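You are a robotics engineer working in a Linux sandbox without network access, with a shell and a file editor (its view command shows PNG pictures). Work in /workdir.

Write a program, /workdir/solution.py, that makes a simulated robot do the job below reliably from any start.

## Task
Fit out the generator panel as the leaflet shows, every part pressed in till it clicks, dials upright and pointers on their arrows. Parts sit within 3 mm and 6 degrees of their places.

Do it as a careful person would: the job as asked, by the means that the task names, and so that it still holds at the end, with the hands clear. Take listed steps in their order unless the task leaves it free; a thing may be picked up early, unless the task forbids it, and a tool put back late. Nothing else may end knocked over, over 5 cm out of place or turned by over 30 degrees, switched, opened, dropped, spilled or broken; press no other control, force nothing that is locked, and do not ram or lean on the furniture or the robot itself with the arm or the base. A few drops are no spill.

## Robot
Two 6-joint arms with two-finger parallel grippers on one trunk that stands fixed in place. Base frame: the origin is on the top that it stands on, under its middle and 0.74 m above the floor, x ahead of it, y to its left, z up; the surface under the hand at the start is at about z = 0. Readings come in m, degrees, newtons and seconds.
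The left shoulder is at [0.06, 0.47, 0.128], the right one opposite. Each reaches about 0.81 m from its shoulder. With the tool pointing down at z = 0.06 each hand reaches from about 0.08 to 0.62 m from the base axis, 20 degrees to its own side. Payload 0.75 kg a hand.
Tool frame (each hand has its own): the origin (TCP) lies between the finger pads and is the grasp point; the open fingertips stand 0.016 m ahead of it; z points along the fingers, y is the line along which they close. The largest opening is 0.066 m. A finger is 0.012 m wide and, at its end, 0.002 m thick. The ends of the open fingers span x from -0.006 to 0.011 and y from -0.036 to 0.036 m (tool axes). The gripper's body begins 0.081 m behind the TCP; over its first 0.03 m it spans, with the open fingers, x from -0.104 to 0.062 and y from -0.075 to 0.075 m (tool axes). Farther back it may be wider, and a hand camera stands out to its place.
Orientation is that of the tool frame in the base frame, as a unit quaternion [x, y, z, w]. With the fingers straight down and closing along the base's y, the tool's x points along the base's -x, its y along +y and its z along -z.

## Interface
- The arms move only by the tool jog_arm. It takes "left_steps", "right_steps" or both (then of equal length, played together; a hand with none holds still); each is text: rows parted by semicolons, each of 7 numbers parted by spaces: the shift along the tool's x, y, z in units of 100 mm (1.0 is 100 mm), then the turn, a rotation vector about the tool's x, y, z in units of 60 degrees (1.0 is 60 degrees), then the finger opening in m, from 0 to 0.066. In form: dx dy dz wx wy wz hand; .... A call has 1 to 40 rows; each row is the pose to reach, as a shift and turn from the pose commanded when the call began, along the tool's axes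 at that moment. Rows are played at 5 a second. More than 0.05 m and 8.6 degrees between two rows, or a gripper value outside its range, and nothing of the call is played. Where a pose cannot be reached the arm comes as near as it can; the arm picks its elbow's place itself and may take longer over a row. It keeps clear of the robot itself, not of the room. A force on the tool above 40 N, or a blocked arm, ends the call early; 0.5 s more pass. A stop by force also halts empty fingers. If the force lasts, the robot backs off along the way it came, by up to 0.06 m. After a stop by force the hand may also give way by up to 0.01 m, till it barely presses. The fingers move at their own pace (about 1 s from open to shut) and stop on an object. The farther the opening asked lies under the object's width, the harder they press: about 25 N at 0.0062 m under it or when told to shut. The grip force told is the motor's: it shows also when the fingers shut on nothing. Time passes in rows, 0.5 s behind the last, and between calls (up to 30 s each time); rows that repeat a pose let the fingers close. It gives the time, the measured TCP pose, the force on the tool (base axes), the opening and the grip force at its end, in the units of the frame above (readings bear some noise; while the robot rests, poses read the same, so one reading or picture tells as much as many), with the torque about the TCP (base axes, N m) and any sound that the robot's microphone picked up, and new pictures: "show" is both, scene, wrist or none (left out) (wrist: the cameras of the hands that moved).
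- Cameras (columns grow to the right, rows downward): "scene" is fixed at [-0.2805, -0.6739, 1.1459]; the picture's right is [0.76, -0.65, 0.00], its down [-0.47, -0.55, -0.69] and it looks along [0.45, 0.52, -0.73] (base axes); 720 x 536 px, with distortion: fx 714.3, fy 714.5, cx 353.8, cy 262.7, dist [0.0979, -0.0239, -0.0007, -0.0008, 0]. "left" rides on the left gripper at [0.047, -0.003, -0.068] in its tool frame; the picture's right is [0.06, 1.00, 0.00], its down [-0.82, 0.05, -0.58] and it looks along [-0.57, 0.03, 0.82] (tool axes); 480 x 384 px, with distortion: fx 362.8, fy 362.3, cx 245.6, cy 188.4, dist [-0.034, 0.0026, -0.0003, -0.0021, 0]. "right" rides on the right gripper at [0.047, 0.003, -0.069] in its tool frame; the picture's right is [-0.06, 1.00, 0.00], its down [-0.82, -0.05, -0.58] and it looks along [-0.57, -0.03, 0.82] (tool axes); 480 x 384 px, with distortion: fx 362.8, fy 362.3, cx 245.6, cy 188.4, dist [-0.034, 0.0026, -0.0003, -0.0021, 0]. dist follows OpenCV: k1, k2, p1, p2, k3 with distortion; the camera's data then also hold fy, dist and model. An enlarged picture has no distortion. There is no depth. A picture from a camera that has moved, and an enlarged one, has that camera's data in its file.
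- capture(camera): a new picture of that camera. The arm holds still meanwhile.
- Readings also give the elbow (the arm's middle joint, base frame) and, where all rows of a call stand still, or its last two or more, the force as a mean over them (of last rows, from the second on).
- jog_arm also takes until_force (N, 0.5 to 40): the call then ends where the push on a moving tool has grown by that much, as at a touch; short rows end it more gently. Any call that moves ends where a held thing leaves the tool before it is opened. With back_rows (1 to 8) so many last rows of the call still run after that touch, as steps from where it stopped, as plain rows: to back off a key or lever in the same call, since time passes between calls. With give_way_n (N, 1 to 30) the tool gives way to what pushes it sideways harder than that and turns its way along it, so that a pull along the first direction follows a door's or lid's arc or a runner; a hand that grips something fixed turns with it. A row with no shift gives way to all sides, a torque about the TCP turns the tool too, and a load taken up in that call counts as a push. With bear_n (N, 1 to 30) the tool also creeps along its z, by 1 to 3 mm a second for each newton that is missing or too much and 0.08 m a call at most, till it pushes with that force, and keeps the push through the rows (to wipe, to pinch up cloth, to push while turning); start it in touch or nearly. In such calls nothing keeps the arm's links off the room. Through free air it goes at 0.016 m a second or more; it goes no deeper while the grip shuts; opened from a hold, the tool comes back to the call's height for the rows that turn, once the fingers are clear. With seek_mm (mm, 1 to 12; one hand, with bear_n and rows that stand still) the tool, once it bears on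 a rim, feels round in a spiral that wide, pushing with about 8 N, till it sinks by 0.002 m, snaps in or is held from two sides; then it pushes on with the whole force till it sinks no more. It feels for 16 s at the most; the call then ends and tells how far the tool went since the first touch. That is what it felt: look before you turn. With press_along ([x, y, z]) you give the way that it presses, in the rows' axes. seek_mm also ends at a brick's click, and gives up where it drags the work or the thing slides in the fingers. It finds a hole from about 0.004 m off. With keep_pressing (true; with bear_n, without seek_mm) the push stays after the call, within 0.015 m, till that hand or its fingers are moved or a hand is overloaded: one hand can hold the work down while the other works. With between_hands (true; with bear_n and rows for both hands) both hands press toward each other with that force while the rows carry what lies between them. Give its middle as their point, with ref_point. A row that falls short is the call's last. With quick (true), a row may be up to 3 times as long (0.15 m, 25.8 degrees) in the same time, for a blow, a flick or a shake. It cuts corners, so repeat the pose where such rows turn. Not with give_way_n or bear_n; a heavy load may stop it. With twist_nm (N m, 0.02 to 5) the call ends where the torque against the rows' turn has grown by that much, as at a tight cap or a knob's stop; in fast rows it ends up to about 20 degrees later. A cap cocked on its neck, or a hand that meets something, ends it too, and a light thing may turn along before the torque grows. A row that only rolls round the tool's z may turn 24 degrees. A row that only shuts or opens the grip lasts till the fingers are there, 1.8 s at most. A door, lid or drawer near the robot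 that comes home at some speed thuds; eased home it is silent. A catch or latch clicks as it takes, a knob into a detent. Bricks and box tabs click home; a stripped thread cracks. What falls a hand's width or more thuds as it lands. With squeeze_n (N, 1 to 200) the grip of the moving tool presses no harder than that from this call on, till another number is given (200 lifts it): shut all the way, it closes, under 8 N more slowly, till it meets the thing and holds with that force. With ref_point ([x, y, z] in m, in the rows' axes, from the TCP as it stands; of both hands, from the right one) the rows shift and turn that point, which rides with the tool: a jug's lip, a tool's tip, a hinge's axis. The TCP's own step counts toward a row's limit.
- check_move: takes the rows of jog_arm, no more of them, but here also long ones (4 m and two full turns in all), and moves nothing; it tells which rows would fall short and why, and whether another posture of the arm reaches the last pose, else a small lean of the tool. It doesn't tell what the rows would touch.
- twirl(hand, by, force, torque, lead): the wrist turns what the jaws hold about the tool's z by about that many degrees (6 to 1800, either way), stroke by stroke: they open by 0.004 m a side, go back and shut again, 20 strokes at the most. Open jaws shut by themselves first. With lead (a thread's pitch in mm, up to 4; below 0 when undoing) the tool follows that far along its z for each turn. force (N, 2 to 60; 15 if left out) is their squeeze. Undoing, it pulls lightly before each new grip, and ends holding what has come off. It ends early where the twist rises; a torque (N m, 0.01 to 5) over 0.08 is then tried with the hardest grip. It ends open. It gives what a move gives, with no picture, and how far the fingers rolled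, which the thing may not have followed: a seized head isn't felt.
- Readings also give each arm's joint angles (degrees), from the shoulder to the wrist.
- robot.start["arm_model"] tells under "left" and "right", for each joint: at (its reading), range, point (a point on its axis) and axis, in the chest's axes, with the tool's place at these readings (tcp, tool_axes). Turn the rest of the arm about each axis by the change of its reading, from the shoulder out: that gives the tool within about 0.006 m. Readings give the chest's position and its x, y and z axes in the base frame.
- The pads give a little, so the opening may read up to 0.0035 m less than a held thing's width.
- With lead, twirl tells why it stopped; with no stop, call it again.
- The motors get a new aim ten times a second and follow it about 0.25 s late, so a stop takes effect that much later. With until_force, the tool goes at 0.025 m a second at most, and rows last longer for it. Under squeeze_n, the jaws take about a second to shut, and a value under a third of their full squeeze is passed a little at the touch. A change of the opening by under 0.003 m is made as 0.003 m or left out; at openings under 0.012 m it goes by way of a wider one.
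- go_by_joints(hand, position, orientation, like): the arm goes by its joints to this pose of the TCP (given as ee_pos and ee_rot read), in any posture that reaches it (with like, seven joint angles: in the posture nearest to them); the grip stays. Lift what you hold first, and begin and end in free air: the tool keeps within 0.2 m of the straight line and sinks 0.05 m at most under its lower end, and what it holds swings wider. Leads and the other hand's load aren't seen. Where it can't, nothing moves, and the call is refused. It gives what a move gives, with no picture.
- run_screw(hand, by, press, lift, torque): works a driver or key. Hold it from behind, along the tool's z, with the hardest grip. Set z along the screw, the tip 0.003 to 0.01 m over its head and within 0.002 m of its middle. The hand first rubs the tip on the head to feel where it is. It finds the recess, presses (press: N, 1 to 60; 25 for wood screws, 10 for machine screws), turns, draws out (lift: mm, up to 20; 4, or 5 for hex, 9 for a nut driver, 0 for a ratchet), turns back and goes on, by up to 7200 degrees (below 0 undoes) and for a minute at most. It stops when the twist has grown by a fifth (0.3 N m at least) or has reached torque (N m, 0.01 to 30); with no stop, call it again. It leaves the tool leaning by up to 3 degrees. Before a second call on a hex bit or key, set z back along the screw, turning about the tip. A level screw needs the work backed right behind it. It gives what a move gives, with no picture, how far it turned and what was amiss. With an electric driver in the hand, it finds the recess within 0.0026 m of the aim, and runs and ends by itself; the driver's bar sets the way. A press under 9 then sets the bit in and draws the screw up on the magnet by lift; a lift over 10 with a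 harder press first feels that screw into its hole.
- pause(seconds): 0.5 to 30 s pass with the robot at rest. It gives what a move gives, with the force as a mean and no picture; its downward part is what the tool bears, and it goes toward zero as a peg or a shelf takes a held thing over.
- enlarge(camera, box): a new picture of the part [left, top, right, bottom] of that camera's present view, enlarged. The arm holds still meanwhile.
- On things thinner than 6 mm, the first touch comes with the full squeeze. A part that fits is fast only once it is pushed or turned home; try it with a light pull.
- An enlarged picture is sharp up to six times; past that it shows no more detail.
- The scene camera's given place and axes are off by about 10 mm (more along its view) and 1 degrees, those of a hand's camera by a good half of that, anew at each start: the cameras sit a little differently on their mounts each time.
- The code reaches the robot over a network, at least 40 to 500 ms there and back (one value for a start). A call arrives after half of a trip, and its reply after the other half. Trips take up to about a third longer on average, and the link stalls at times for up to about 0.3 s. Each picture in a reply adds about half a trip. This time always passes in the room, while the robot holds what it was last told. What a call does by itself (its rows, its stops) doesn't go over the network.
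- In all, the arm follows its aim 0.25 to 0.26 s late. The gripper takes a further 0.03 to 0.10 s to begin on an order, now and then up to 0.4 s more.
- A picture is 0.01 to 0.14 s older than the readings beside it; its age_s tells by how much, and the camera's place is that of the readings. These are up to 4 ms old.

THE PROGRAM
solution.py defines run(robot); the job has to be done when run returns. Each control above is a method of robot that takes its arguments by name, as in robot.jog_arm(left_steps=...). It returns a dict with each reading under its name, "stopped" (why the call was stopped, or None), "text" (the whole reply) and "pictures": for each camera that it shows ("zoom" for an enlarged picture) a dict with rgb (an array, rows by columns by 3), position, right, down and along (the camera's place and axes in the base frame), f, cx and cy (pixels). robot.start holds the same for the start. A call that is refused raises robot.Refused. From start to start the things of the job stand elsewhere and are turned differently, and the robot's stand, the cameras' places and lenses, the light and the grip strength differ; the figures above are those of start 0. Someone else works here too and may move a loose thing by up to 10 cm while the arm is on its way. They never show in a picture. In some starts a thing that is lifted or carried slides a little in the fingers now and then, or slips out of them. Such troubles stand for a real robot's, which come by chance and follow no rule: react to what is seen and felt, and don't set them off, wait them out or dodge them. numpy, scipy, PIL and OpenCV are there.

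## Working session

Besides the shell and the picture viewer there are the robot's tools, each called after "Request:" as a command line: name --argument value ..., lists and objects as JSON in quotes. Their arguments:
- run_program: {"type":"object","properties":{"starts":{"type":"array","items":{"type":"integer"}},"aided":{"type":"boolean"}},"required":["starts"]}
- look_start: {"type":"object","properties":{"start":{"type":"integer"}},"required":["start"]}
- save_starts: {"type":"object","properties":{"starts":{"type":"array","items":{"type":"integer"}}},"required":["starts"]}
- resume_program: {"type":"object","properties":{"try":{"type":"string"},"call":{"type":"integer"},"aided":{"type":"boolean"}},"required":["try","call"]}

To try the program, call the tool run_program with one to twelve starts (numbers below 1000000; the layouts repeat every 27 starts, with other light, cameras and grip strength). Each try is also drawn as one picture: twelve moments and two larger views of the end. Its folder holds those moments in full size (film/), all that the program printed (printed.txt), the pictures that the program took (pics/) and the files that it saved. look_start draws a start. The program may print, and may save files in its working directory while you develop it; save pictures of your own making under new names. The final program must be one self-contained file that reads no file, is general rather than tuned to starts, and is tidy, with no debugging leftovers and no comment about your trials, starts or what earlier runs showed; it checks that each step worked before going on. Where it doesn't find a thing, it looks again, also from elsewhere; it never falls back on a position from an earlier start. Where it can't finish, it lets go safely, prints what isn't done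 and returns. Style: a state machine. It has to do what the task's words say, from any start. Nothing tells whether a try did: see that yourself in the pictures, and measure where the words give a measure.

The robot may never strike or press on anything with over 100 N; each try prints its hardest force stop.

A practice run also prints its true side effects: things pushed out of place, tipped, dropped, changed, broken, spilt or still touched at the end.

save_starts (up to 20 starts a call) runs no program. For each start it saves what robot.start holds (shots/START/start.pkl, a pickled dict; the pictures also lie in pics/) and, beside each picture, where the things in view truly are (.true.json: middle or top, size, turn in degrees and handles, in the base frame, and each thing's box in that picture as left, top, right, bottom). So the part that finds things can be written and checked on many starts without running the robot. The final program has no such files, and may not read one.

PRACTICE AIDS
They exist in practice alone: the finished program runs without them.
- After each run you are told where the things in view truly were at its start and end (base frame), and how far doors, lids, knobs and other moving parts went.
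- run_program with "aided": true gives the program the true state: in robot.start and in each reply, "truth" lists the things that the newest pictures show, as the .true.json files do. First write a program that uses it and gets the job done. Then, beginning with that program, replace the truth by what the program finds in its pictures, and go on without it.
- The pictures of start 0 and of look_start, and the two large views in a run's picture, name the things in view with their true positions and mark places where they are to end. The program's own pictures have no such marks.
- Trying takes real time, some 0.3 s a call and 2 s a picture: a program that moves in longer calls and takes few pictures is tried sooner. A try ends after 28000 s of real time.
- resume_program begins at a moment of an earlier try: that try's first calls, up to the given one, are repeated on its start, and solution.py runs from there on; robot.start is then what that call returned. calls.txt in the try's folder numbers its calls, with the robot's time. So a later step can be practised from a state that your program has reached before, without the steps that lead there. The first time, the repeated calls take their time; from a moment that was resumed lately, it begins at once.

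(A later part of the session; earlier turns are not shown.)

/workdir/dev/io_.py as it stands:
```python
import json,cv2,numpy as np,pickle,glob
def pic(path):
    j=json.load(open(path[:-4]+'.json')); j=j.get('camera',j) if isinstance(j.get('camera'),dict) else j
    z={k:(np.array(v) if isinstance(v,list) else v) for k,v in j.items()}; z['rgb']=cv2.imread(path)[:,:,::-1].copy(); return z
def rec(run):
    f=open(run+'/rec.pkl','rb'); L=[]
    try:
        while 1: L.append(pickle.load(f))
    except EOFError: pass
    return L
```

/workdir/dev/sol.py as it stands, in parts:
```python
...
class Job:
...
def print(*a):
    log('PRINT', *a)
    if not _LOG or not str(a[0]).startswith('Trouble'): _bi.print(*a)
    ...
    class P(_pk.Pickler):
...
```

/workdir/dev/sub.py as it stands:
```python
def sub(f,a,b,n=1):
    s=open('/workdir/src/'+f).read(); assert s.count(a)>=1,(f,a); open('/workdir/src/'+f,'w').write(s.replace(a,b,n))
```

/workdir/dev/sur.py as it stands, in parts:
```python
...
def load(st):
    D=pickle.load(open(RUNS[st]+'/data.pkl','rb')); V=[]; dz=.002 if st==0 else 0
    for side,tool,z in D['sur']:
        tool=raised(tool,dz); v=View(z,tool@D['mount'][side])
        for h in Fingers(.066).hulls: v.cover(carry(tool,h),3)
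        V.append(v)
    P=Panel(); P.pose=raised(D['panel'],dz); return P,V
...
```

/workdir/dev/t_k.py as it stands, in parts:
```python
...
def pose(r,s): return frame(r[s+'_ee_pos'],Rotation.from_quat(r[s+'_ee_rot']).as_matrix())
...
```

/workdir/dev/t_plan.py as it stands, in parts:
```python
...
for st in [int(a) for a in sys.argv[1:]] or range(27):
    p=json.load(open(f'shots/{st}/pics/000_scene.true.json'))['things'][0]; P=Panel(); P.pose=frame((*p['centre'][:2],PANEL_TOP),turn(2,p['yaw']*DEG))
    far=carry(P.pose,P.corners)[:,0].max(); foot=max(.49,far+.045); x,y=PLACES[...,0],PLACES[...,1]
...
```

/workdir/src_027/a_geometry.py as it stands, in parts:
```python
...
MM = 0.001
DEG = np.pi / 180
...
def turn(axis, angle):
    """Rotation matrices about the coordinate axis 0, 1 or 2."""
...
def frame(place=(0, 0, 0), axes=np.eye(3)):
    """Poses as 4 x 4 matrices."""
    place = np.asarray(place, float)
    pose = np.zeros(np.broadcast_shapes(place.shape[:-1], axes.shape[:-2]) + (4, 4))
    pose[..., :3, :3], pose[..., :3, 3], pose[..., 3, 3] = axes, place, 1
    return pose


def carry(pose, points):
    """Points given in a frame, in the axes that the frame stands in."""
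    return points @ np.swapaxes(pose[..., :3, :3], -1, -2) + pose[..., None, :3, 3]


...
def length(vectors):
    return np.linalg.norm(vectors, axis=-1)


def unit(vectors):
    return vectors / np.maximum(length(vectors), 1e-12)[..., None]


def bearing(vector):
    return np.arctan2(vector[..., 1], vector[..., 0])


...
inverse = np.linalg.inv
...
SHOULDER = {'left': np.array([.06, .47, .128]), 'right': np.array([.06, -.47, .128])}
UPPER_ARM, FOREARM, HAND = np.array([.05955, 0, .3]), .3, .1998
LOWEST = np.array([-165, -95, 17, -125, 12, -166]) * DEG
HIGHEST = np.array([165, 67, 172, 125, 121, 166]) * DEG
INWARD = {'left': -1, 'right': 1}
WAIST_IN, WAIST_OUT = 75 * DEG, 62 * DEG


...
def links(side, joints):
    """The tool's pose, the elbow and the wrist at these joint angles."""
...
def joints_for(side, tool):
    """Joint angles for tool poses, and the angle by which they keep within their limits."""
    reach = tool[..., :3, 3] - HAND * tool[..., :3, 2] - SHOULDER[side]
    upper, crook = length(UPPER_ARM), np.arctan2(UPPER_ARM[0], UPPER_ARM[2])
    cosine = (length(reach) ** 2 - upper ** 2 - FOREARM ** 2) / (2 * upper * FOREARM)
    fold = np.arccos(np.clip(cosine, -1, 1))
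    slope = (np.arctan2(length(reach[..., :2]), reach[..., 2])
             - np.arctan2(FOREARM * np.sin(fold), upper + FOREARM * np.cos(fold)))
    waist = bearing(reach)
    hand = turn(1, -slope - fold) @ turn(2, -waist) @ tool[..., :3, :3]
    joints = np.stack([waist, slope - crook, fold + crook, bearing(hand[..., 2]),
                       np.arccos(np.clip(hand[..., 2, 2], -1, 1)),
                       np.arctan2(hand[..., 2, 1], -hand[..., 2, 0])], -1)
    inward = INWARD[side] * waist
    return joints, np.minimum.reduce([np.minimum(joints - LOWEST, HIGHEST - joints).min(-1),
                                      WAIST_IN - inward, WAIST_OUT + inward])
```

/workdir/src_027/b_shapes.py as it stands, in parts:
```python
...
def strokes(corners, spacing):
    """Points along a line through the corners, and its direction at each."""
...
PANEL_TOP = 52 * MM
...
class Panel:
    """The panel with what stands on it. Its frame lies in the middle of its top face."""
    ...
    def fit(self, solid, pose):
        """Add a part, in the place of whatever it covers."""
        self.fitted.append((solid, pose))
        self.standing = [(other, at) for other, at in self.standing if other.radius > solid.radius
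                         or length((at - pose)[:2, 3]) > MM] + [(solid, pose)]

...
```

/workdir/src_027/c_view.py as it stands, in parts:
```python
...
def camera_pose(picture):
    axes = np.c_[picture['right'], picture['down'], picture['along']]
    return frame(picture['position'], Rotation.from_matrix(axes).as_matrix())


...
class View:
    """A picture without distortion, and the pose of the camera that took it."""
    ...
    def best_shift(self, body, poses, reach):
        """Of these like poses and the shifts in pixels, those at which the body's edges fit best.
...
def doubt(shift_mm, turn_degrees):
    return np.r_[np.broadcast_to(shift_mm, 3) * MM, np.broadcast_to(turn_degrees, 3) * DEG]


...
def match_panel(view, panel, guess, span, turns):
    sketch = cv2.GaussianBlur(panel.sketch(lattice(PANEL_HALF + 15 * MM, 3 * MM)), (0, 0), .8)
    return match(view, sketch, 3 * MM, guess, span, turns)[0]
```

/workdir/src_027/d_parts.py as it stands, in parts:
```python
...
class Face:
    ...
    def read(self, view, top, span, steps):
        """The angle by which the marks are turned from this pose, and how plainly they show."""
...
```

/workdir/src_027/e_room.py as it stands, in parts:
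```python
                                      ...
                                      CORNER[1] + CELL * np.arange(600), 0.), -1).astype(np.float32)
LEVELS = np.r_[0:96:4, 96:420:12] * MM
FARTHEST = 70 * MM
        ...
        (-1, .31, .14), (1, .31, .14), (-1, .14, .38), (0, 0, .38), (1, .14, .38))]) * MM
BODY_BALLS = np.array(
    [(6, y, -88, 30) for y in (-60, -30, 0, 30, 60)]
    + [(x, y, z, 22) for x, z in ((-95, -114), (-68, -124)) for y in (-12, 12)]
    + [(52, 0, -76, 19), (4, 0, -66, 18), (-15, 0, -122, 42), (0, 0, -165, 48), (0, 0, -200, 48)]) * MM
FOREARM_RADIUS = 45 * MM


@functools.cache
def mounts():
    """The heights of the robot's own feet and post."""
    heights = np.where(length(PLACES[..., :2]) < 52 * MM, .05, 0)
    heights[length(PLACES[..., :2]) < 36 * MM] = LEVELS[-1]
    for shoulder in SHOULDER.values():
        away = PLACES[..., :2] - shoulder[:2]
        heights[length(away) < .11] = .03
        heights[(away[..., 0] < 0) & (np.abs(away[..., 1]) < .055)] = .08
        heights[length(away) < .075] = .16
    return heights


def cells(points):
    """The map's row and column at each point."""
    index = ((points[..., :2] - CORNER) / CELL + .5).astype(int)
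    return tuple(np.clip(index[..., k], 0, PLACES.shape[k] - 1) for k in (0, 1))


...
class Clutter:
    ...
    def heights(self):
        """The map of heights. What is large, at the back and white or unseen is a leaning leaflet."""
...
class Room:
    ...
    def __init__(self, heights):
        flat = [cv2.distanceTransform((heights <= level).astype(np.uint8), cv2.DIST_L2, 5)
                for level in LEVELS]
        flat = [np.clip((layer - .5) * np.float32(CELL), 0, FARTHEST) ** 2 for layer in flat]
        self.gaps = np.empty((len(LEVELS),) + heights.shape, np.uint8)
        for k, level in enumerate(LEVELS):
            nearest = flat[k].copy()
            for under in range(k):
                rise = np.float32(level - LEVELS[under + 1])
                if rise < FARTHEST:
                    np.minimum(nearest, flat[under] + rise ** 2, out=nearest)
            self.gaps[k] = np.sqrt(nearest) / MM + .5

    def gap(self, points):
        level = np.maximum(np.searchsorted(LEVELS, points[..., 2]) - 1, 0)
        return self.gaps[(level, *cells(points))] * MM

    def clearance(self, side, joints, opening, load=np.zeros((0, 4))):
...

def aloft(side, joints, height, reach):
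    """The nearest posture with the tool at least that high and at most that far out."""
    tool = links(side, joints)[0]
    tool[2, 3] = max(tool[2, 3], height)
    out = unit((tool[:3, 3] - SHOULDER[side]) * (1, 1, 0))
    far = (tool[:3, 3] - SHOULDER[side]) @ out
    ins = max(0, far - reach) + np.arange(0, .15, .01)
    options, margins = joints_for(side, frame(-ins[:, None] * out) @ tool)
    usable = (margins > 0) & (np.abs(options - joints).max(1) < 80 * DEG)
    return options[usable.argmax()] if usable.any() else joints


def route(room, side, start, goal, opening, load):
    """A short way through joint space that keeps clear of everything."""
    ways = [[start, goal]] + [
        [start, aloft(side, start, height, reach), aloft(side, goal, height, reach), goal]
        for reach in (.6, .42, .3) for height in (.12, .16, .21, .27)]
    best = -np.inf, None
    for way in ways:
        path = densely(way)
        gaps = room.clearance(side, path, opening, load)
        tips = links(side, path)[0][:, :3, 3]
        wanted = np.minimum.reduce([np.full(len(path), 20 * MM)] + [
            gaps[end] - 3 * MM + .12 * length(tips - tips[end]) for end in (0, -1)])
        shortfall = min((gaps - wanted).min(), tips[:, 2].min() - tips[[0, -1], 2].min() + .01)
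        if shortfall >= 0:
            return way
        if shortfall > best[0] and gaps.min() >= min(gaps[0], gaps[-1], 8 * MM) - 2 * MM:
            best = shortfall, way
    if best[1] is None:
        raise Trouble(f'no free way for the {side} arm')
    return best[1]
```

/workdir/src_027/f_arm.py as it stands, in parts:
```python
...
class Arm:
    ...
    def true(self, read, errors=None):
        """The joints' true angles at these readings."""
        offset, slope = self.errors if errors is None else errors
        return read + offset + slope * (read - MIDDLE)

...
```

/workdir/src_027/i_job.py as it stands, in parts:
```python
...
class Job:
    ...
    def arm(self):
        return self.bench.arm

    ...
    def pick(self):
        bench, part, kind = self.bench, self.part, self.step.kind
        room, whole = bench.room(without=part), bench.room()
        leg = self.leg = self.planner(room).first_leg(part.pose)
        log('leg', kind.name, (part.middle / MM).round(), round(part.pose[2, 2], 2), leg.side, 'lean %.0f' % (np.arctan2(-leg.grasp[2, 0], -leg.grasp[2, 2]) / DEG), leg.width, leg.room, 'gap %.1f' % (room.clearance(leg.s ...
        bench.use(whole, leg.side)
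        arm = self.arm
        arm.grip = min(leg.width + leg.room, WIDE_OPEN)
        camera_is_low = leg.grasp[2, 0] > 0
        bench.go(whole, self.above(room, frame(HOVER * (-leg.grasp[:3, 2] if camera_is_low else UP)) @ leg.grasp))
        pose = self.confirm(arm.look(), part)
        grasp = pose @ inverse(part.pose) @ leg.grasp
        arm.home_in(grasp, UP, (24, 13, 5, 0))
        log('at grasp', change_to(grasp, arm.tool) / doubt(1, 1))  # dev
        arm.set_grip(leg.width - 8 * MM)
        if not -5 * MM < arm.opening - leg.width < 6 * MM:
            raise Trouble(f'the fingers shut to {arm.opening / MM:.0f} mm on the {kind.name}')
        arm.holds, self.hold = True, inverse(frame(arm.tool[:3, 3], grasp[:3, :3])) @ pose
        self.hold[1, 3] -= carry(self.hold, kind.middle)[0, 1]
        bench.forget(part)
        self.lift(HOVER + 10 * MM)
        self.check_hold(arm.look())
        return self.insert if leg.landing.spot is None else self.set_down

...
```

View /workdir/v/m.jpg

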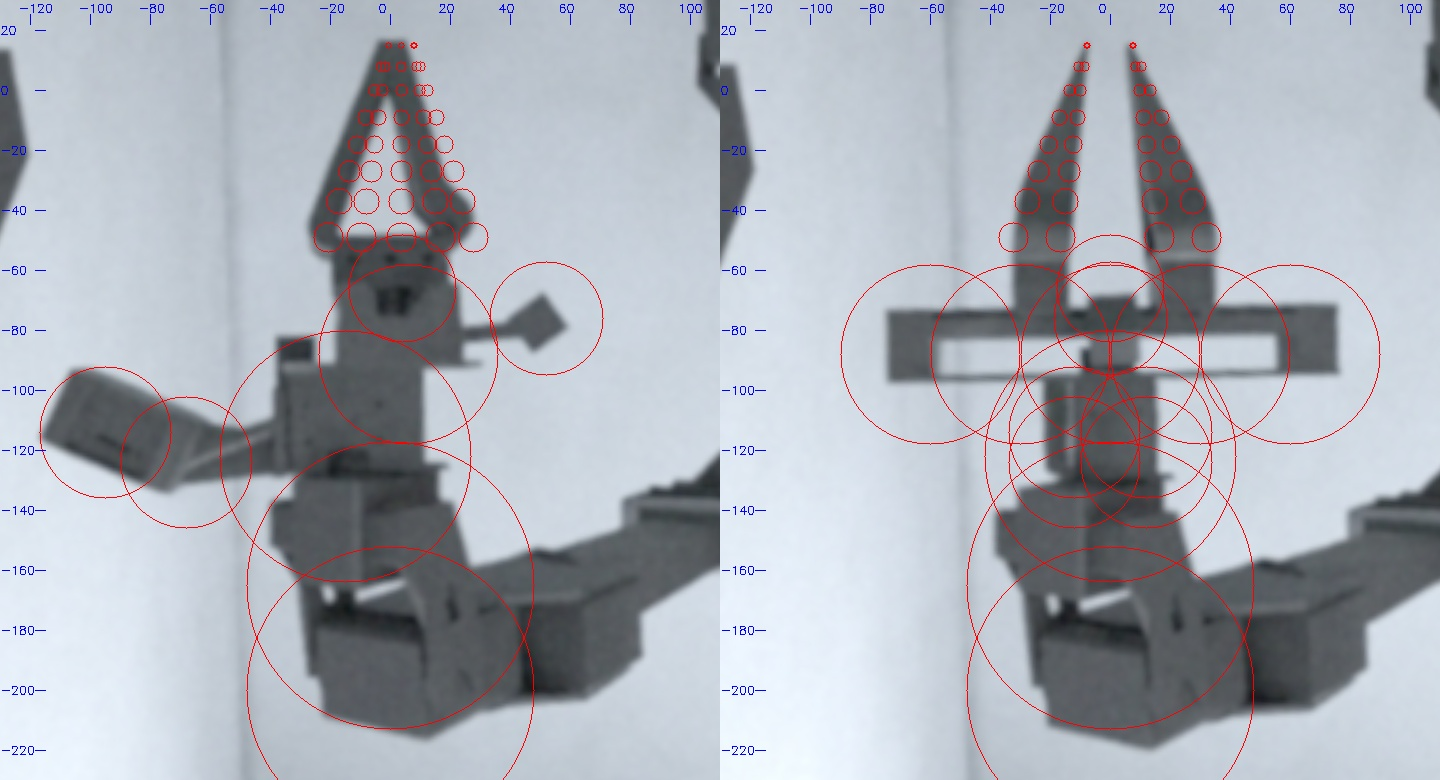

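```bash
cd /workdir; cat > dev/leaf1.py <<'E'
# fit the leaflet's pose in every layout's scene picture -> dev/leaf.pkl
from sur import *
class Board:
    def edges(s,eye): return strokes(np.array([(0,-.21,0),(0,.21,0),(0,.21,.297),(0,-.21,.297),(0,-.21,0)]),.008)
def bpose(x,y,a): return frame((x,y,0),turn(2,a)@turn(1,28*DEG))
out={}; ims=[]
for st in range(27):
    z=pic(f'shots/{st}/pics/000_scene.png'); K=np.array([[z['f'],0,z['cx']],[0,z['fy'],z['cy']],[0,0,1]]); z['rgb']=cv2.undistort(z['rgb'],K,np.array(z['dist'],float))
    v=View(z,camera_pose(z)); p=json.load(open(f'shots/{st}/pics/000_scene.true.json'))['things'][0]; P=Panel(); P.pose=frame((*p['centre'][:2],PANEL_TOP),turn(2,p['yaw']*DEG))@frame((-.0005,-.001,0))
    g=match_panel(v,P,P.pose,.05,np.arange(-3,4,1)*DEG); pose,_,s=v.fit(P,g,doubt((10,10,10),1),(4,3,2,2))
    v.pose=P.pose@inverse(pose)@v.pose if s>.4 else v.pose
    B=Board(); best=[]
    for a in np.arange(-12,13,2)*DEG:
        poses=np.array([bpose(x,y,a) for x in np.arange(.47,.62,.005) for y in np.arange(.03,.26,.005)])
        sc,ps,_=v.best_shift(B,poses,0); best.append((sc,ps))
    sc,ps=max(best,key=lambda e:e[0]); ps,_,s2=v.fit(B,ps,doubt((10,10,.1),(.1,1,3)),(4,3,2,2))
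    out[st]=ps; print(st,'panel %.2f'%s,'board %.2f %.2f'%(sc,s2),(ps[:3,3]/MM).round(),'yaw %.0f'%(bearing(ps[:3,1])/DEG-90),'lean %.0f'%(np.arccos(ps[2,2])/DEG),'gap %.0f'%(1000*(ps[0,3]-carry(P.pose,P.corners)[:,0].max())),'dy %.0f'%(1000*(ps[1,3]-p['centre'][1])))
pickle.dump(out,open('dev/leaf.pkl','wb'))
E
python3 dev/leaf1.py
```

```text
0 panel 0.87 board 0.58 0.98 [502. 161.   0.] yaw 2 lean 29 gap 101 dy 33
1 panel 0.86 board 0.38 0.72 [524.  96.   0.] yaw 0 lean 29 gap 65 dy -13
2 panel 0.87 board 0.62 0.91 [523. 194.   0.] yaw -1 lean 29 gap 99 dy 79
3 panel 0.72 board 0.60 0.90 [493. 134.   0.] yaw 0 lean 28 gap 69 dy 24
4 panel 0.74 board 0.54 0.85 [514. 125.   0.] yaw -0 lean 29 gap 90 dy 15
5 panel 0.56 board 0.43 0.70 [517.  97.  -0.] yaw 1 lean 30 gap 93 dy -13
6 panel 0.83 board 0.53 0.86 [520. 194.   0.] yaw -3 lean 29 gap 95 dy 26
7 panel 0.77 board 0.51 0.80 [523.  88.   0.] yaw 3 lean 30 gap 82 dy -60
8 panel 0.83 board 0.52 0.71 [510. 149.   0.] yaw -4 lean 28 gap 86 dy -11
9 panel 0.82 board 0.50 0.78 [525.  96.   0.] yaw 1 lean 28 gap 95 dy -20
10 panel 0.80 board 0.40 0.59 [474. 148.   0.] yaw 1 lean 29 gap 103 dy 40
11 panel 0.63 board 0.50 0.71 [526. 131.   0.] yaw 2 lean 30 gap 58 dy 53
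12 panel 0.93 board 0.48 0.88 [526. 185.   0.] yaw 1 lean 30 gap 83 dy -33
13 panel 0.86 board 0.49 0.79 [516. 199.   0.] yaw 1 lean 29 gap 92 dy -11
14 panel 0.82 board 0.42 0.70 [527. 110.  -0.] yaw -0 lean 29 gap 103 dy -0
15 panel 0.86 board 0.45 0.82 [519. 124.  -0.] yaw -1 lean 29 gap 95 dy 14
16 panel 0.87 board 0.55 0.61 [522.  77.   0.] yaw 2 lean 29 gap 96 dy -29
17 panel 0.79 board 0.38 0.69 [516. 102.   0.] yaw 1 lean 29 gap 54 dy 18
18 panel 0.72 board 0.52 0.75 [526. 118.   0.] yaw -1 lean 27 gap 104 dy -4
19 panel 0.88 board 0.62 0.92 [508. 127.   0.] yaw 1 lean 27 gap 69 dy 5
20 panel 0.56 board 0.51 0.69 [512. 124.   0.] yaw 1 lean 29 gap 89 dy 14
21 panel 0.89 board 0.46 0.63 [532. 114.   0.] yaw -3 lean 29 gap 79 dy 43
22 panel 0.62 board 0.38 0.72 [523. 111.   0.] yaw -3 lean 30 gap 132 dy -31
23 panel 0.77 board 0.59 0.80 [520. 112.   0.] yaw -0 lean 28 gap 97 dy 2
24 panel 0.93 board 0.50 0.84 [517.  82.   0.] yaw 4 lean 29 gap 90 dy -35
25 panel 0.43 board 0.36 0.56 [534.  80.   0.] yaw -3 lean 30 gap 89 dy 18
26 panel 0.86 board 0.74 0.85 [510. 131.   0.] yaw -0 lean 28 gap 86 dy 21
```

```bash
cd /workdir; grep -n "out of reach\|found no way\|robot's body" runs/027_*/log.txt | cut -c1-260 | head -20; python3 - <<'E'
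import sys; sys.path[:0]=['dev']
from io_ import *
for st in (0,3,10,14,22):
    L=rec(f'runs/027_start{st}')[1:]
    J={s:np.array([r[s+'_joint angles'] for n,k,r in L if s+'_joint angles' in r]) for s in ('left','right')}
    for s in J: print(st,s,J[s].min(0),J[s].max(0))
E
```

```text
runs/027_start0/log.txt:377:[668 1268s]    < jog_arm left hand out of reach, approached as far as the arm can: row 4 (row 4: the arm would meet the robot's body; short by 0.004 m and 0.0 degrees)
runs/027_start0/log.txt:378:[669 1270s] PRINT Trouble: the left arm was halted: out of reach
runs/027_start0/log.txt:585:[1027 2008s] PRINT Trouble: it found no way there; nothing moved
runs/027_start0/log.txt:587:[1028 2009s]    < jog_arm left hand out of reach, approached as far as the arm can: row 1 (row 1: the arm would meet the robot's body; short by 0.009 m and 1.0 degrees)
runs/027_start0/log.txt:588:[1028 2009s] PRINT Trouble: it found no way there; nothing moved
runs/027_start0/log.txt:590:[1029 2011s]    < jog_arm left hand out of reach, approached as far as the arm can: row 1 (row 1: the arm would meet the robot's body; short by 0.0 m and 0.0 degrees)
runs/027_start0/log.txt:591:[1029 2011s] PRINT Trouble: it found no way there; nothing moved
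runs/027_start0/log.txt:593:[1030 2012s]    < jog_arm left hand out of reach, approached as far as the arm can: row 1 (row 1: the arm would meet the robot's body; short by 0.009 m and 1.0 degrees)
runs/027_start0/log.txt:594:[1030 2012s] PRINT Trouble: it found no way there; nothing moved
0 left [ -59.1  -58.2    0.    36.   -71.3   19.  -163.8] [ 77.   52.5   0.  159.  104.7 115.9 162.6]
0 right [ 1.000e-01 -3.750e+01  0.000e+00  2.670e+01 -5.080e+01  3.910e+01
 -1.631e+02] [ 74.1  51.5   0.  145.2  29.6 111.6 159.7]
3 left [ -44.7  -68.5    0.    26.6  -58.4   26.4 -152.4] [ 73.7  52.9   0.  159.3  89.4 122.  164.6]
3 right [  -2.1  -38.1    0.    15.4  -39.2   23.3 -157.1] [ 73.   50.9   0.  132.8 108.2 118.6 168.8]
10 left [ -59.7  -74.2    0.    19.5  -36.5   19.4 -156.2] [ 73.3  61.4   0.  154.1  76.6 116.9 162.7]
10 right [  -0.4  -32.     0.    17.4  -30.2   32.  -150.9] [ 73.8  59.9   0.  128.   42.6 116.3 154.9]
14 left [ -61.1  -62.3    0.    23.5  -46.2   22.  -163.7] [ 72.   58.3   0.  153.   84.2 116.9 163.3]
14 right [  -2.3  -45.7    0.    23.1  -32.8   41.  -162.4] [ 71.9  50.8   0.  133.3  42.6 119.9 157. ]
22 left [ -59.2  -65.7    0.    19.1  -73.5   27.5 -162.8] [ 71.9  62.4   0.  154.6  86.6 119.1 161.3]
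22 right [ -59.   -38.     0.    25.1  -75.4   21.6 -164.5] [ 73.5  55.3   0.  145.7  54.3 116.9 161.6]
```

```bash
cd /workdir; cat > dev/t_self.py <<'E'
import sys; sys.path[:0]=['src','dev']
from g_plan import *
from io_ import *
np.set_printoptions(suppress=True,precision=0,linewidth=170)
PTS=np.array([(x,y,-72) for x in(-14,22) for y in(-75,0,75)]+[(x,y,-97) for x in(-14,22) for y in(-75,75)]+[(x,y,z) for x,z in((-104,-93),(-116,-116),(-76,-132)) for y in(-21,21)]+[(60,0,-78),(3,0,16),(0,0,-200)])*MM
def dist(side,q):
    T,e,w=links(side,q); P=carry(T,PTS); s=SHOULDER[side]; top=s+(turn(2,q[0])@turn(1,q[1]))[:,2]*.3; a=np.linspace(s,top,16); b=np.linspace(s*(1,1,0),s,8)
    d1=length(P[:,None]-a).min(1); d2=length(P[:,None]-b).min(1); return d1.min()/MM,d1.argmin(),d2.min()/MM,d2.argmin()
R=[]
for st in (0,3,10,14,22):
    for i,(n,k,r) in enumerate(rec(f'runs/027_start{st}')[1:]):
        for side in SHOULDER:
            if side+'_ee_pos' in r and side+'_steps' in k:
                q=joints_for(side,frame(r[side+'_ee_pos'],Rotation.from_quat(r[side+'_ee_rot']).as_matrix()))[0]
                R.append((*dist(side,q),st,i+1,side,q/DEG,'BODY' if "robot's body" in r['text'] else ''))
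for r in sorted(R,key=lambda r:min(r[0],r[2]))[:14]: print(np.array(r[:4]),*r[4:])
B=pickle.load(open('dev/bound.pkl','rb')); print('bound')
for r in sorted([(*dist(side,q),side,q/DEG) for k,side,q in B if abs(q[0])<70*DEG and q[2]>135*DEG],key=lambda r:min(r[0],r[2]))[:30]: print(np.array(r[:4]),*r[4:])
E
python3 dev/t_self.py
```

```text
[85. 17. 86. 17.] 22 1736 left [ 49. -51. 133.   5. 114.  31.] 
[92. 11. 96. 11.] 10 1391 left [  3. -74. 145. -36. 117. -86.] 
[ 93.   0. 115.  17.] 14 1473 left [ 24. -60. 143.  29. 110.  72.] 
[ 97.  11. 101.  11.] 10 1390 left [  6. -73. 145. -34. 114. -90.] 
[ 98.   0. 121.   0.] 14 830 left [-38. -55. 142.  28. 105.  71.] 
[99.  0. 99.  0.] 14 1631 left [-51. -26. 149.  -4.  56. 113.] 
[100.   6. 100.   6.] 14 1635 left [-52. -22. 152.  -4.  49. 112.] 
[100.   6. 100.   6.] 14 1634 left [-52. -22. 152.  -4.  49. 112.] 
[100.  17. 106.  17.] 22 1765 left [ 16. -33. 128.  -7. 119.  -5.] 
[101.   0. 101.   0.] 14 1629 left [-51. -28. 148.  -4.  59. 113.] 
[101.   0. 101.   0.] 14 1636 left [-52. -24. 151.  -4.  52. 112.] 
[101.   6. 101.   0.] 14 1633 left [-51. -23. 151.  -4.  51. 112.] 
[102.   0. 102.   0.] 14 1632 left [-51. -24. 150.  -4.  53. 113.] 
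[102.   0. 102.   0.] 14 1637 left [-52. -29. 147.  -4.  61. 112.] 
bound
[37. 13. 37. 13.] left [ -67.  -24.  157.    0.   46. -163.]
[42. 16. 42. 16.] left [-16. -81. 167.  24.  62. -39.]
[47. 10. 47. 10.] left [ -0. -29. 156.  -0.  53. 159.]
[55.  5. 55.  5.] left [-46. -47. 152.   0.  76. -77.]
[63.  2. 63.  2.] left [ -17.  -48.  152.    0.   76. -120.]
[67.  5. 67.  5.] right [  1. -42. 152.  21.  70. -95.]
[67. 16. 67. 16.] left [-49. -35. 159.  -0.  56.   3.]
[72.  0. 72.  0.] right [ 10. -41. 149.  -0.  72. 101.]
[78. 16. 72. 16.] left [ 57. -29. 161.   0.  48.  -8.]
[77.  2. 77.  2.] right [  16.  -41.  149.    0.   72. -117.]
[81. 11. 86. 11.] right [  38.  -45.  151.    0.   74. -140.]
[87. 16. 82. 16.] right [ 64. -26. 159.  -0.  47.   7.]
[87. 16. 82. 16.] right [-22. -27. 159.   0.  47. -13.]
[85.  6. 82.  6.] left [-36. -18. 159.  47.  56.  48.]
[83.  3. 83.  3.] left [ 17. -37. 147.  -0.  70.  68.]
[84. 12. 84. 12.] left [ -7. -21. 155.  -0.  46. 140.]
[85. 10. 85. 10.] left [-11. -26. 154.  -0.  52. 139.]
[95. 17. 87. 17.] left [-41. -19. 144.  11.  91.  15.]
[88.  2. 88.  2.] right [  -6.  -39.  148.    0.   71. -122.]
[96. 16. 91. 16.] left [ 52. -26. 159.   0.  47. -23.]
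[97.  8. 93.  8.] left [ -8. -14. 157. -51.  55. 134.]
[95.  9. 94.  5.] left [ -4. -20. 155.   0.  45. -57.]
[96.  9. 95.  5.] left [ -7. -19. 154.   0.  45. -64.]
[96.  7. 96.  2.] right [ -58.  -23.  152.    0.   51. -103.]
[97. 16. 96. 16.] left [ 46. -12. 151.   2.  61.   4.]
[97.  8. 97.  3.] left [  7. -19. 153.  -0.  45.  66.]
[97.  9. 97.  5.] left [-60. -23. 152.   0.  51. -60.]
[98.  6. 98.  0.] left [-50. -19. 154.  -0.  45.  93.]
[98.  7. 98.  7.] right [ 54. -21. 153. -26.  52. -71.]
[99.  8. 98.  3.] right [ -8. -18. 153.  -0.  45.  64.]
```

```bash
cd /workdir; cat >> dev/t_self.py <<'E'
print('events')
for r in R:
    if r[-1] or r[7][2]>153: print(np.array(r[:4]),*r[4:])
print('bound bend',np.array(sorted([q[2]/DEG for k,side,q in B if abs(q[0])<70*DEG and q[2]>135*DEG])))
E
python3 dev/t_self.py | sed -n '/events/,$p'; grep -n "bound.pkl" -r dev/*.py | head
```

```text
events
[129.  12. 123.  12.] 0 347 left [-70. -21. 155.  43.  33.  92.] 
[136.  12. 128.  12.] 0 349 left [-65. -16. 154.  46.  29.  93.] 
[139.  12. 129.  12.] 0 350 left [-64. -15. 154.  49.  26.  90.] 
[143.  12. 128.  12.] 0 351 left [-64. -12. 155.  55.  25.  84.] 
[144.  12. 127.  12.] 0 352 left [-64. -11. 156.  58.  24.  81.] 
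[145.  12. 127.  12.] 0 353 left [-64. -11. 156.  58.  23.  80.] 
[139.  12. 126.  12.] 0 354 left [-64. -14. 155.  51.  26.  88.] 
[130.   6. 130.   6.] 0 357 left [-53. -22. 153.  37.  42.  85.] 
[128.   6. 126.   6.] 0 359 left [-55. -16. 156.  46.  38.  72.] 
[131.   6. 127.   6.] 0 360 left [-55. -14. 156.  49.  36.  69.] 
[132.   6. 126.   6.] 0 361 left [-55. -13. 157.  50.  35.  68.] 
[132.   6. 127.   6.] 0 362 left [-55. -13. 157.  50.  34.  68.] 
[128.   6. 125.   6.] 0 363 left [-55. -15. 156.  47.  37.  72.] 
[126.   6. 126.   6.] 0 364 left [-55. -23. 153.  38.  45.  83.] 
[183.  18. 185.  18.] 0 381 left [ -8.  -8. 156. -99.  38. 138.] 
[188.  18. 190.  18.] 0 383 left [-11.  -6. 155. -98.  32. 136.] 
[188.  18. 190.  18.] 0 384 left [ -12.   -4.  155. -101.   32.  139.] 
[188.  18. 190.  18.] 0 385 left [ -11.   -1.  155. -104.   33.  143.] 
[188.  18. 190.  18.] 0 386 left [ -11.   -1.  155. -105.   33.  144.] 
[190.  18. 192.  18.] 0 387 left [-11.  -4. 154. -99.  32. 137.] 
[111.  12. 111.  12.] 0 646 left [-17. -20. 153.  -1.  44. 133.] 
[110.  12. 110.  12.] 0 647 left [-17. -19. 154.  -1.  43. 133.] 
[109.  12. 109.  12.] 0 648 left [-17. -18. 154.  -1.  42. 133.] 
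[114.   8. 111.   8.] 0 666 left [ 17. -13. 158. -65.  58. 138.] 
[120.   8. 112.   8.] 0 668 left [ 18.  -6. 159. -70.  56. 148.] BODY
[117.   8. 111.   8.] 0 670 left [ 18.  -9. 158. -67.  58. 143.] 
[114.   8. 112.   8.] 0 671 left [ 18. -11. 158. -66.  59. 140.] 
[134.   6. 122.   8.] 0 981 left [-17.   2. 153. -62.  57. 151.] 
[135.   6. 122.   8.] 0 982 left [-17.   4. 153. -63.  56. 152.] 
[136.   6. 122.   8.] 0 983 left [-17.   4. 153. -64.  56. 152.] 
[306.   7. 334.   2.] 0 1028 left [ -77.   21.   98.   27.   74. -130.] BODY
[306.   7. 334.   2.] 0 1029 left [ -77.   21.   98.   27.   74. -130.] BODY
[306.   7. 334.   2.] 0 1030 left [ -77.   21.   98.   27.   74. -130.] BODY
[116.   7. 116.   7.] 0 1148 left [ -1. -18. 154. -50.  55. -58.] 
[120.   7. 120.   7.] 0 1150 left [ -6. -18. 154. -48.  48. -64.] 
[119.   7. 117.   7.] 0 1151 left [ -6. -16. 156. -50.  46. -60.] 
[119.   7. 117.   7.] 0 1152 left [ -6. -15. 156. -51.  45. -58.] 
[119.   7. 117.   7.] 0 1153 left [ -6. -14. 156. -51.  45. -58.] 
[117.   7. 116.   7.] 0 1154 left [ -6. -17. 155. -48.  48. -63.] 
[150.   9. 143.   9.] 0 1169 left [ -2. -13. 153. -55.  55.  22.] 
[131.   7. 130.   7.] 0 1170 left [ -8. -15. 155. -59.  49. -56.] 
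[135.   7. 131.   7.] 0 1172 left [ -9. -10. 156. -64.  45. -50.] 
[138.   7. 132.   7.] 0 1173 left [-10.  -8. 157. -67.  43. -46.] 
[139.   7. 133.   7.] 0 1174 left [ -9.  -7. 157. -69.  43. -43.] 
[139.   7. 130.   7.] 0 1175 left [ -9.  -5. 157. -69.  43. -43.] 
[133.   7. 128.   7.] 0 1176 left [ -9.  -9. 157. -65.  44. -48.] 
[129.   7. 129.   7.] 0 1177 left [ -9. -17. 155. -56.  50. -61.] 
[152.   8. 151.   8.] 3 692 left [ 18. -14. 156. -72.  41. 122.] 
[154.   8. 151.   8.] 3 694 left [ 18. -12. 158. -78.  39. 127.] 
[156.   8. 150.   8.] 3 695 left [ 18.  -9. 159. -82.  39. 133.] 
[159.   8. 151.   8.] 3 696 left [ 18.  -6. 159. -87.  38. 138.] 
[160.   8. 151.   8.] 3 697 left [ 18.  -5. 159. -89.  38. 141.] 
[161.   8. 151.   8.] 3 698 left [ 18.  -4. 159. -90.  39. 142.] 
[156.   8. 149.   8.] 3 699 left [ 18.  -8. 159. -83.  39. 134.] 
[149.   8. 149.   8.] 3 700 left [ 18. -17. 157. -70.  42. 116.] 
[118.   9. 118.   9.] 3 719 left [ -7. -21. 153.   1.  48. -38.] 
[118.   9. 118.   9.] 3 720 left [ -7. -21. 153.   1.  47. -38.] 
[181.   8. 179.   8.] 10 1440 left [ -8. -10. 153. -70.  29. 109.] 
[182.   8. 178.   8.] 10 1441 left [ -8.  -8. 154. -73.  29. 113.] 
[183.   8. 178.   8.] 10 1442 left [ -8.  -7. 154. -76.  28. 117.] 
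[183.   8. 178.   8.] 10 1443 left [ -8.  -7. 154. -77.  28. 118.] 
[180.   8. 177.   8.] 10 1444 left [ -8. -10. 153. -70.  29. 110.] 
[117.  16. 116.  16.] 14 1622 left [-50. -25. 153.  -4.  47.  -7.] 
[117.  16. 116.  16.] 14 1623 left [-50. -24. 153.  -4.  47.  -7.] 
[114.  16. 114.  16.] 22 521 left [-30. -26. 153.  -3.  52.  31.] 
[113.  16. 112.  16.] 22 522 left [-30. -24. 154.  -3.  50.  31.] 
[115.  16. 113.  16.] 22 523 left [-30. -23. 154.  -4.  49.  31.] 
[114.  16. 112.  16.] 22 524 left [-30. -23. 155.  -3.  48.  31.] 
[112.  16. 112.  16.] 22 525 left [-29. -25. 153.  -4.  52.  31.] 
bound bend [135. 138. 138. 140. 142. 142. 143. 143. 144. 144. 145. 146. 147. 147. 147. 147. 148. 149. 149. 149. 149. 150. 150. 151. 151. 151. 151. 151. 152. 152. 152. 152. 152.
 152. 152. 152. 152. 153. 153. 153. 153. 153. 153. 153. 154. 154. 154. 154. 154. 155. 155. 156. 157. 157. 157. 159. 159. 159. 159. 159. 159. 160. 161. 161. 167. 169.]
dev/probe.py:16:pickle.dump(B,open('dev/bound.pkl','wb'))
dev/probe2.py:5:B=pickle.load(open('dev/bound.pkl','rb')); R=[]
dev/t_self.py:17:B=pickle.load(open('dev/bound.pkl','rb')); print('bound')
```

```bash
cd /workdir; python3 - <<'E'
import sys; sys.path[:0]=['dev']
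from sub import sub
# kinematics: limits in the motors' terms
sub('a_geometry.py','''HIGHEST = np.array([165, 67, 172, 125, 121, 166]) * DEG
INWARD = {'left': -1, 'right': 1}
WAIST_IN, WAIST_OUT = 75 * DEG, 62 * DEG
''','''HIGHEST = np.array([165, 67, 160, 125, 122, 168]) * DEG
INWARD = {'left': -1, 'right': 1}
WAIST_IN, WAIST_OUT = 76.5 * DEG, 63.5 * DEG
''')
sub('a_geometry.py','LOWEST = np.array([-165, -95, 17, -125, 12, -166]) * DEG','LOWEST = np.array([-165, -95, 17, -125, 12, -168]) * DEG')
sub('a_geometry.py','''    """Joint angles for tool poses, and the angle by which they keep within their limits."""''','''    """Joint angles for tool poses."""''')
sub('a_geometry.py','''    joints = np.stack([waist, slope - crook, fold + crook, bearing(hand[..., 2]),
                       np.arccos(np.clip(hand[..., 2, 2], -1, 1)),
                       np.arctan2(hand[..., 2, 1], -hand[..., 2, 0])], -1)
    inward = INWARD[side] * waist
    return joints, np.minimum.reduce([np.minimum(joints - LOWEST, HIGHEST - joints).min(-1),
                                      WAIST_IN - inward, WAIST_OUT + inward])
''','''    return np.stack([waist, slope - crook, fold + crook, bearing(hand[..., 2]),
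                     np.arccos(np.clip(hand[..., 2, 2], -1, 1)),
                     np.arctan2(hand[..., 2, 1], -hand[..., 2, 0])], -1)


def leeway(side, read):
    """The angle by which these readings of the joints keep within their limits."""
    inward = INWARD[side] * read[..., 0]
    return np.minimum.reduce([np.minimum(read - LOWEST, HIGHEST - read).min(-1),
                              WAIST_IN - inward, WAIST_OUT + inward])
''')
sub('e_room.py','LEVELS = np.r_[0:96:4, 96:420:12] * MM','LEVELS = np.r_[0:156:4, 156:420:12] * MM')
sub('e_room.py','''BODY_BALLS = np.array(
    [(6, y, -88, 30) for y in (-60, -30, 0, 30, 60)]
    + [(x, y, z, 22) for x, z in ((-95, -114), (-68, -124)) for y in (-12, 12)]
    + [(52, 0, -76, 19), (4, 0, -66, 18), (-15, 0, -122, 42), (0, 0, -165, 48), (0, 0, -200, 48)]) * MM
''','''BODY_BALLS = np.array(
    [(x, y, -74, 7) for x in (-12, 20) for y in (-73, -44, -15, 15, 44, 73)]
    + [(x, y, -95, 7) for x in (-12, 20) for y in (-73, 73)]
    + [(x, y, z, 7) for x, z in ((-102, -95), (-114, -116), (-76, -106), (-76, -130))
       for y in (-19, 19)]
    + [(51, 0, -76, 14), (-15, 0, -115, 36), (-6, 0, -160, 42), (0, 0, -200, 46)]) * MM
''')
sub('e_room.py','''        heights[length(away) < .11] = .03
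        heights[(away[..., 0] < 0) & (np.abs(away[..., 1]) < .055)] = .08
        heights[length(away) < .075] = .16
''','''        heights[(away[..., 0] < 0) & (np.abs(away[..., 1]) < .055)] = .08
        heights[length(away) < .105] = .156
''')
sub('e_room.py','''        flat = [cv2.distanceTransform((heights <= level).astype(np.uint8), cv2.DIST_L2, 5)
                for level in LEVELS]''','''        flat = [cv2.distanceTransform(np.uint8(heights < level + .5 * MM), cv2.DIST_L2, 5)
                for level in LEVELS]''')
sub('e_room.py','''        level = np.maximum(np.searchsorted(LEVELS, points[..., 2]) - 1, 0)
        return self.gaps[(level, *cells(points))] * MM
''','''        level = np.interp(points[..., 2], LEVELS[:-1], np.arange(len(LEVELS) - 1))
        under, cell = level.astype(int), cells(points)
        low, high = self.gaps[(under, *cell)], self.gaps[(under + 1, *cell)]
        return (low + (level - under) * (high - low)) * MM
''')
sub('e_room.py','''def aloft(side, joints, height, reach):
    """The nearest posture with the tool at least that high and at most that far out."""
    tool = links(side, joints)[0]
    tool[2, 3] = max(tool[2, 3], height)
    out = unit((tool[:3, 3] - SHOULDER[side]) * (1, 1, 0))
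    far = (tool[:3, 3] - SHOULDER[side]) @ out
    ins = max(0, far - reach) + np.arange(0, .15, .01)
    options, margins = joints_for(side, frame(-ins[:, None] * out) @ tool)
''','''def aloft(arm, joints, height, reach):
    """The nearest posture with the tool at least that high and at most that far out."""
    tool = links(arm.side, joints)[0]
    tool[2, 3] = max(tool[2, 3], height)
    out = (tool[:3, 3] - SHOULDER[arm.side]) * (1, 1, 0)
    ins = max(0, length(out) - reach) + np.arange(0, .15, .01)
    options, margins = arm.solve(frame(-ins[:, None] * unit(out)) @ tool)
''')
sub('e_room.py','''def route(room, side, start, goal, opening, load):
    """A short way through joint space that keeps clear of everything."""
    ways = [[start, goal]] + [
        [start, aloft(side, start, height, reach), aloft(side, goal, height, reach), goal]
        for reach in (.6, .42, .3) for height in (.12, .16, .21, .27)]
''','''def route(room, arm, goal, load):
    """A short way through joint space that keeps clear of everything."""
    side, start, opening = arm.side, arm.joints, max(arm.grip, arm.opening)
    ways = [[start, goal]] + [
        [start, aloft(arm, start, height, reach), aloft(arm, goal, height, reach), goal]
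        for reach in (.6, .42, .3) for height in (.09, .12, .16, .21, .27)]
''')
E
grep -n "joints_for" src/*.py | grep -v "^src/a_"
```

```text
src/f_arm.py:44:        self.read, self.opening = joints_for(self.side, tool)[0], reply[self.side + '_opening']
src/f_arm.py:98:        aims = joints_for(self.side, nudged(leading, np.linspace(self.trim, trim, len(path))))[0]
src/f_arm.py:114:        self.follow(joints_for(self.side, nudged(start, np.linspace(0, change, 9)[1:]))[0], speed, correction)
src/f_arm.py:134:        self.read = joints_for(self.side, camera_pose(picture) @ inverse(self.told_mount))[0]
src/f_arm.py:165:        joints, margins = joints_for(self.side, tools)
src/g_plan.py:57:    joints, margins = joints_for(side, tools)
src/g_plan.py:60:    bend = joints_for(side, raised(tools[able], 40 * MM))[0][:, 2]
src/h_scene.py:52:        self.go(room, joints_for(self.arm.side, home)[0])
src/i_job.py:114:        log('leg', kind.name, (part.middle / MM).round(), round(part.pose[2, 2], 2), leg.side, 'lean %.0f' % (np.arctan2(-leg.grasp[2, 0], -leg.grasp[2, 2]) / DEG), leg.width, leg.room, 'gap %.1f' % (room.clearance(leg.side, joints_for(leg.side, leg.grasp)[0], min(.066, leg.width + leg.room)) / MM), leg.landing.spot, leg.landing.axis)  # dev
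src/i_job.py:158:            joints, margin = joints_for(arm.side, raised(self.socket_pose(seen, kind.seat), 6 * MM))
src/i_job.py:207:        goal = tools[np.argmin(costs + arm.effort(joints_for(arm.side, tools)[0]) / 3)]
src/i_job.py:287:        joints, margins = joints_for(arm.side, np.array([raised(tool, rise * MM) for rise in (0, 10, 20, 35, -10)]))
src/i_job.py:351:            joints, margin = joints_for(arm.side, tool)
```

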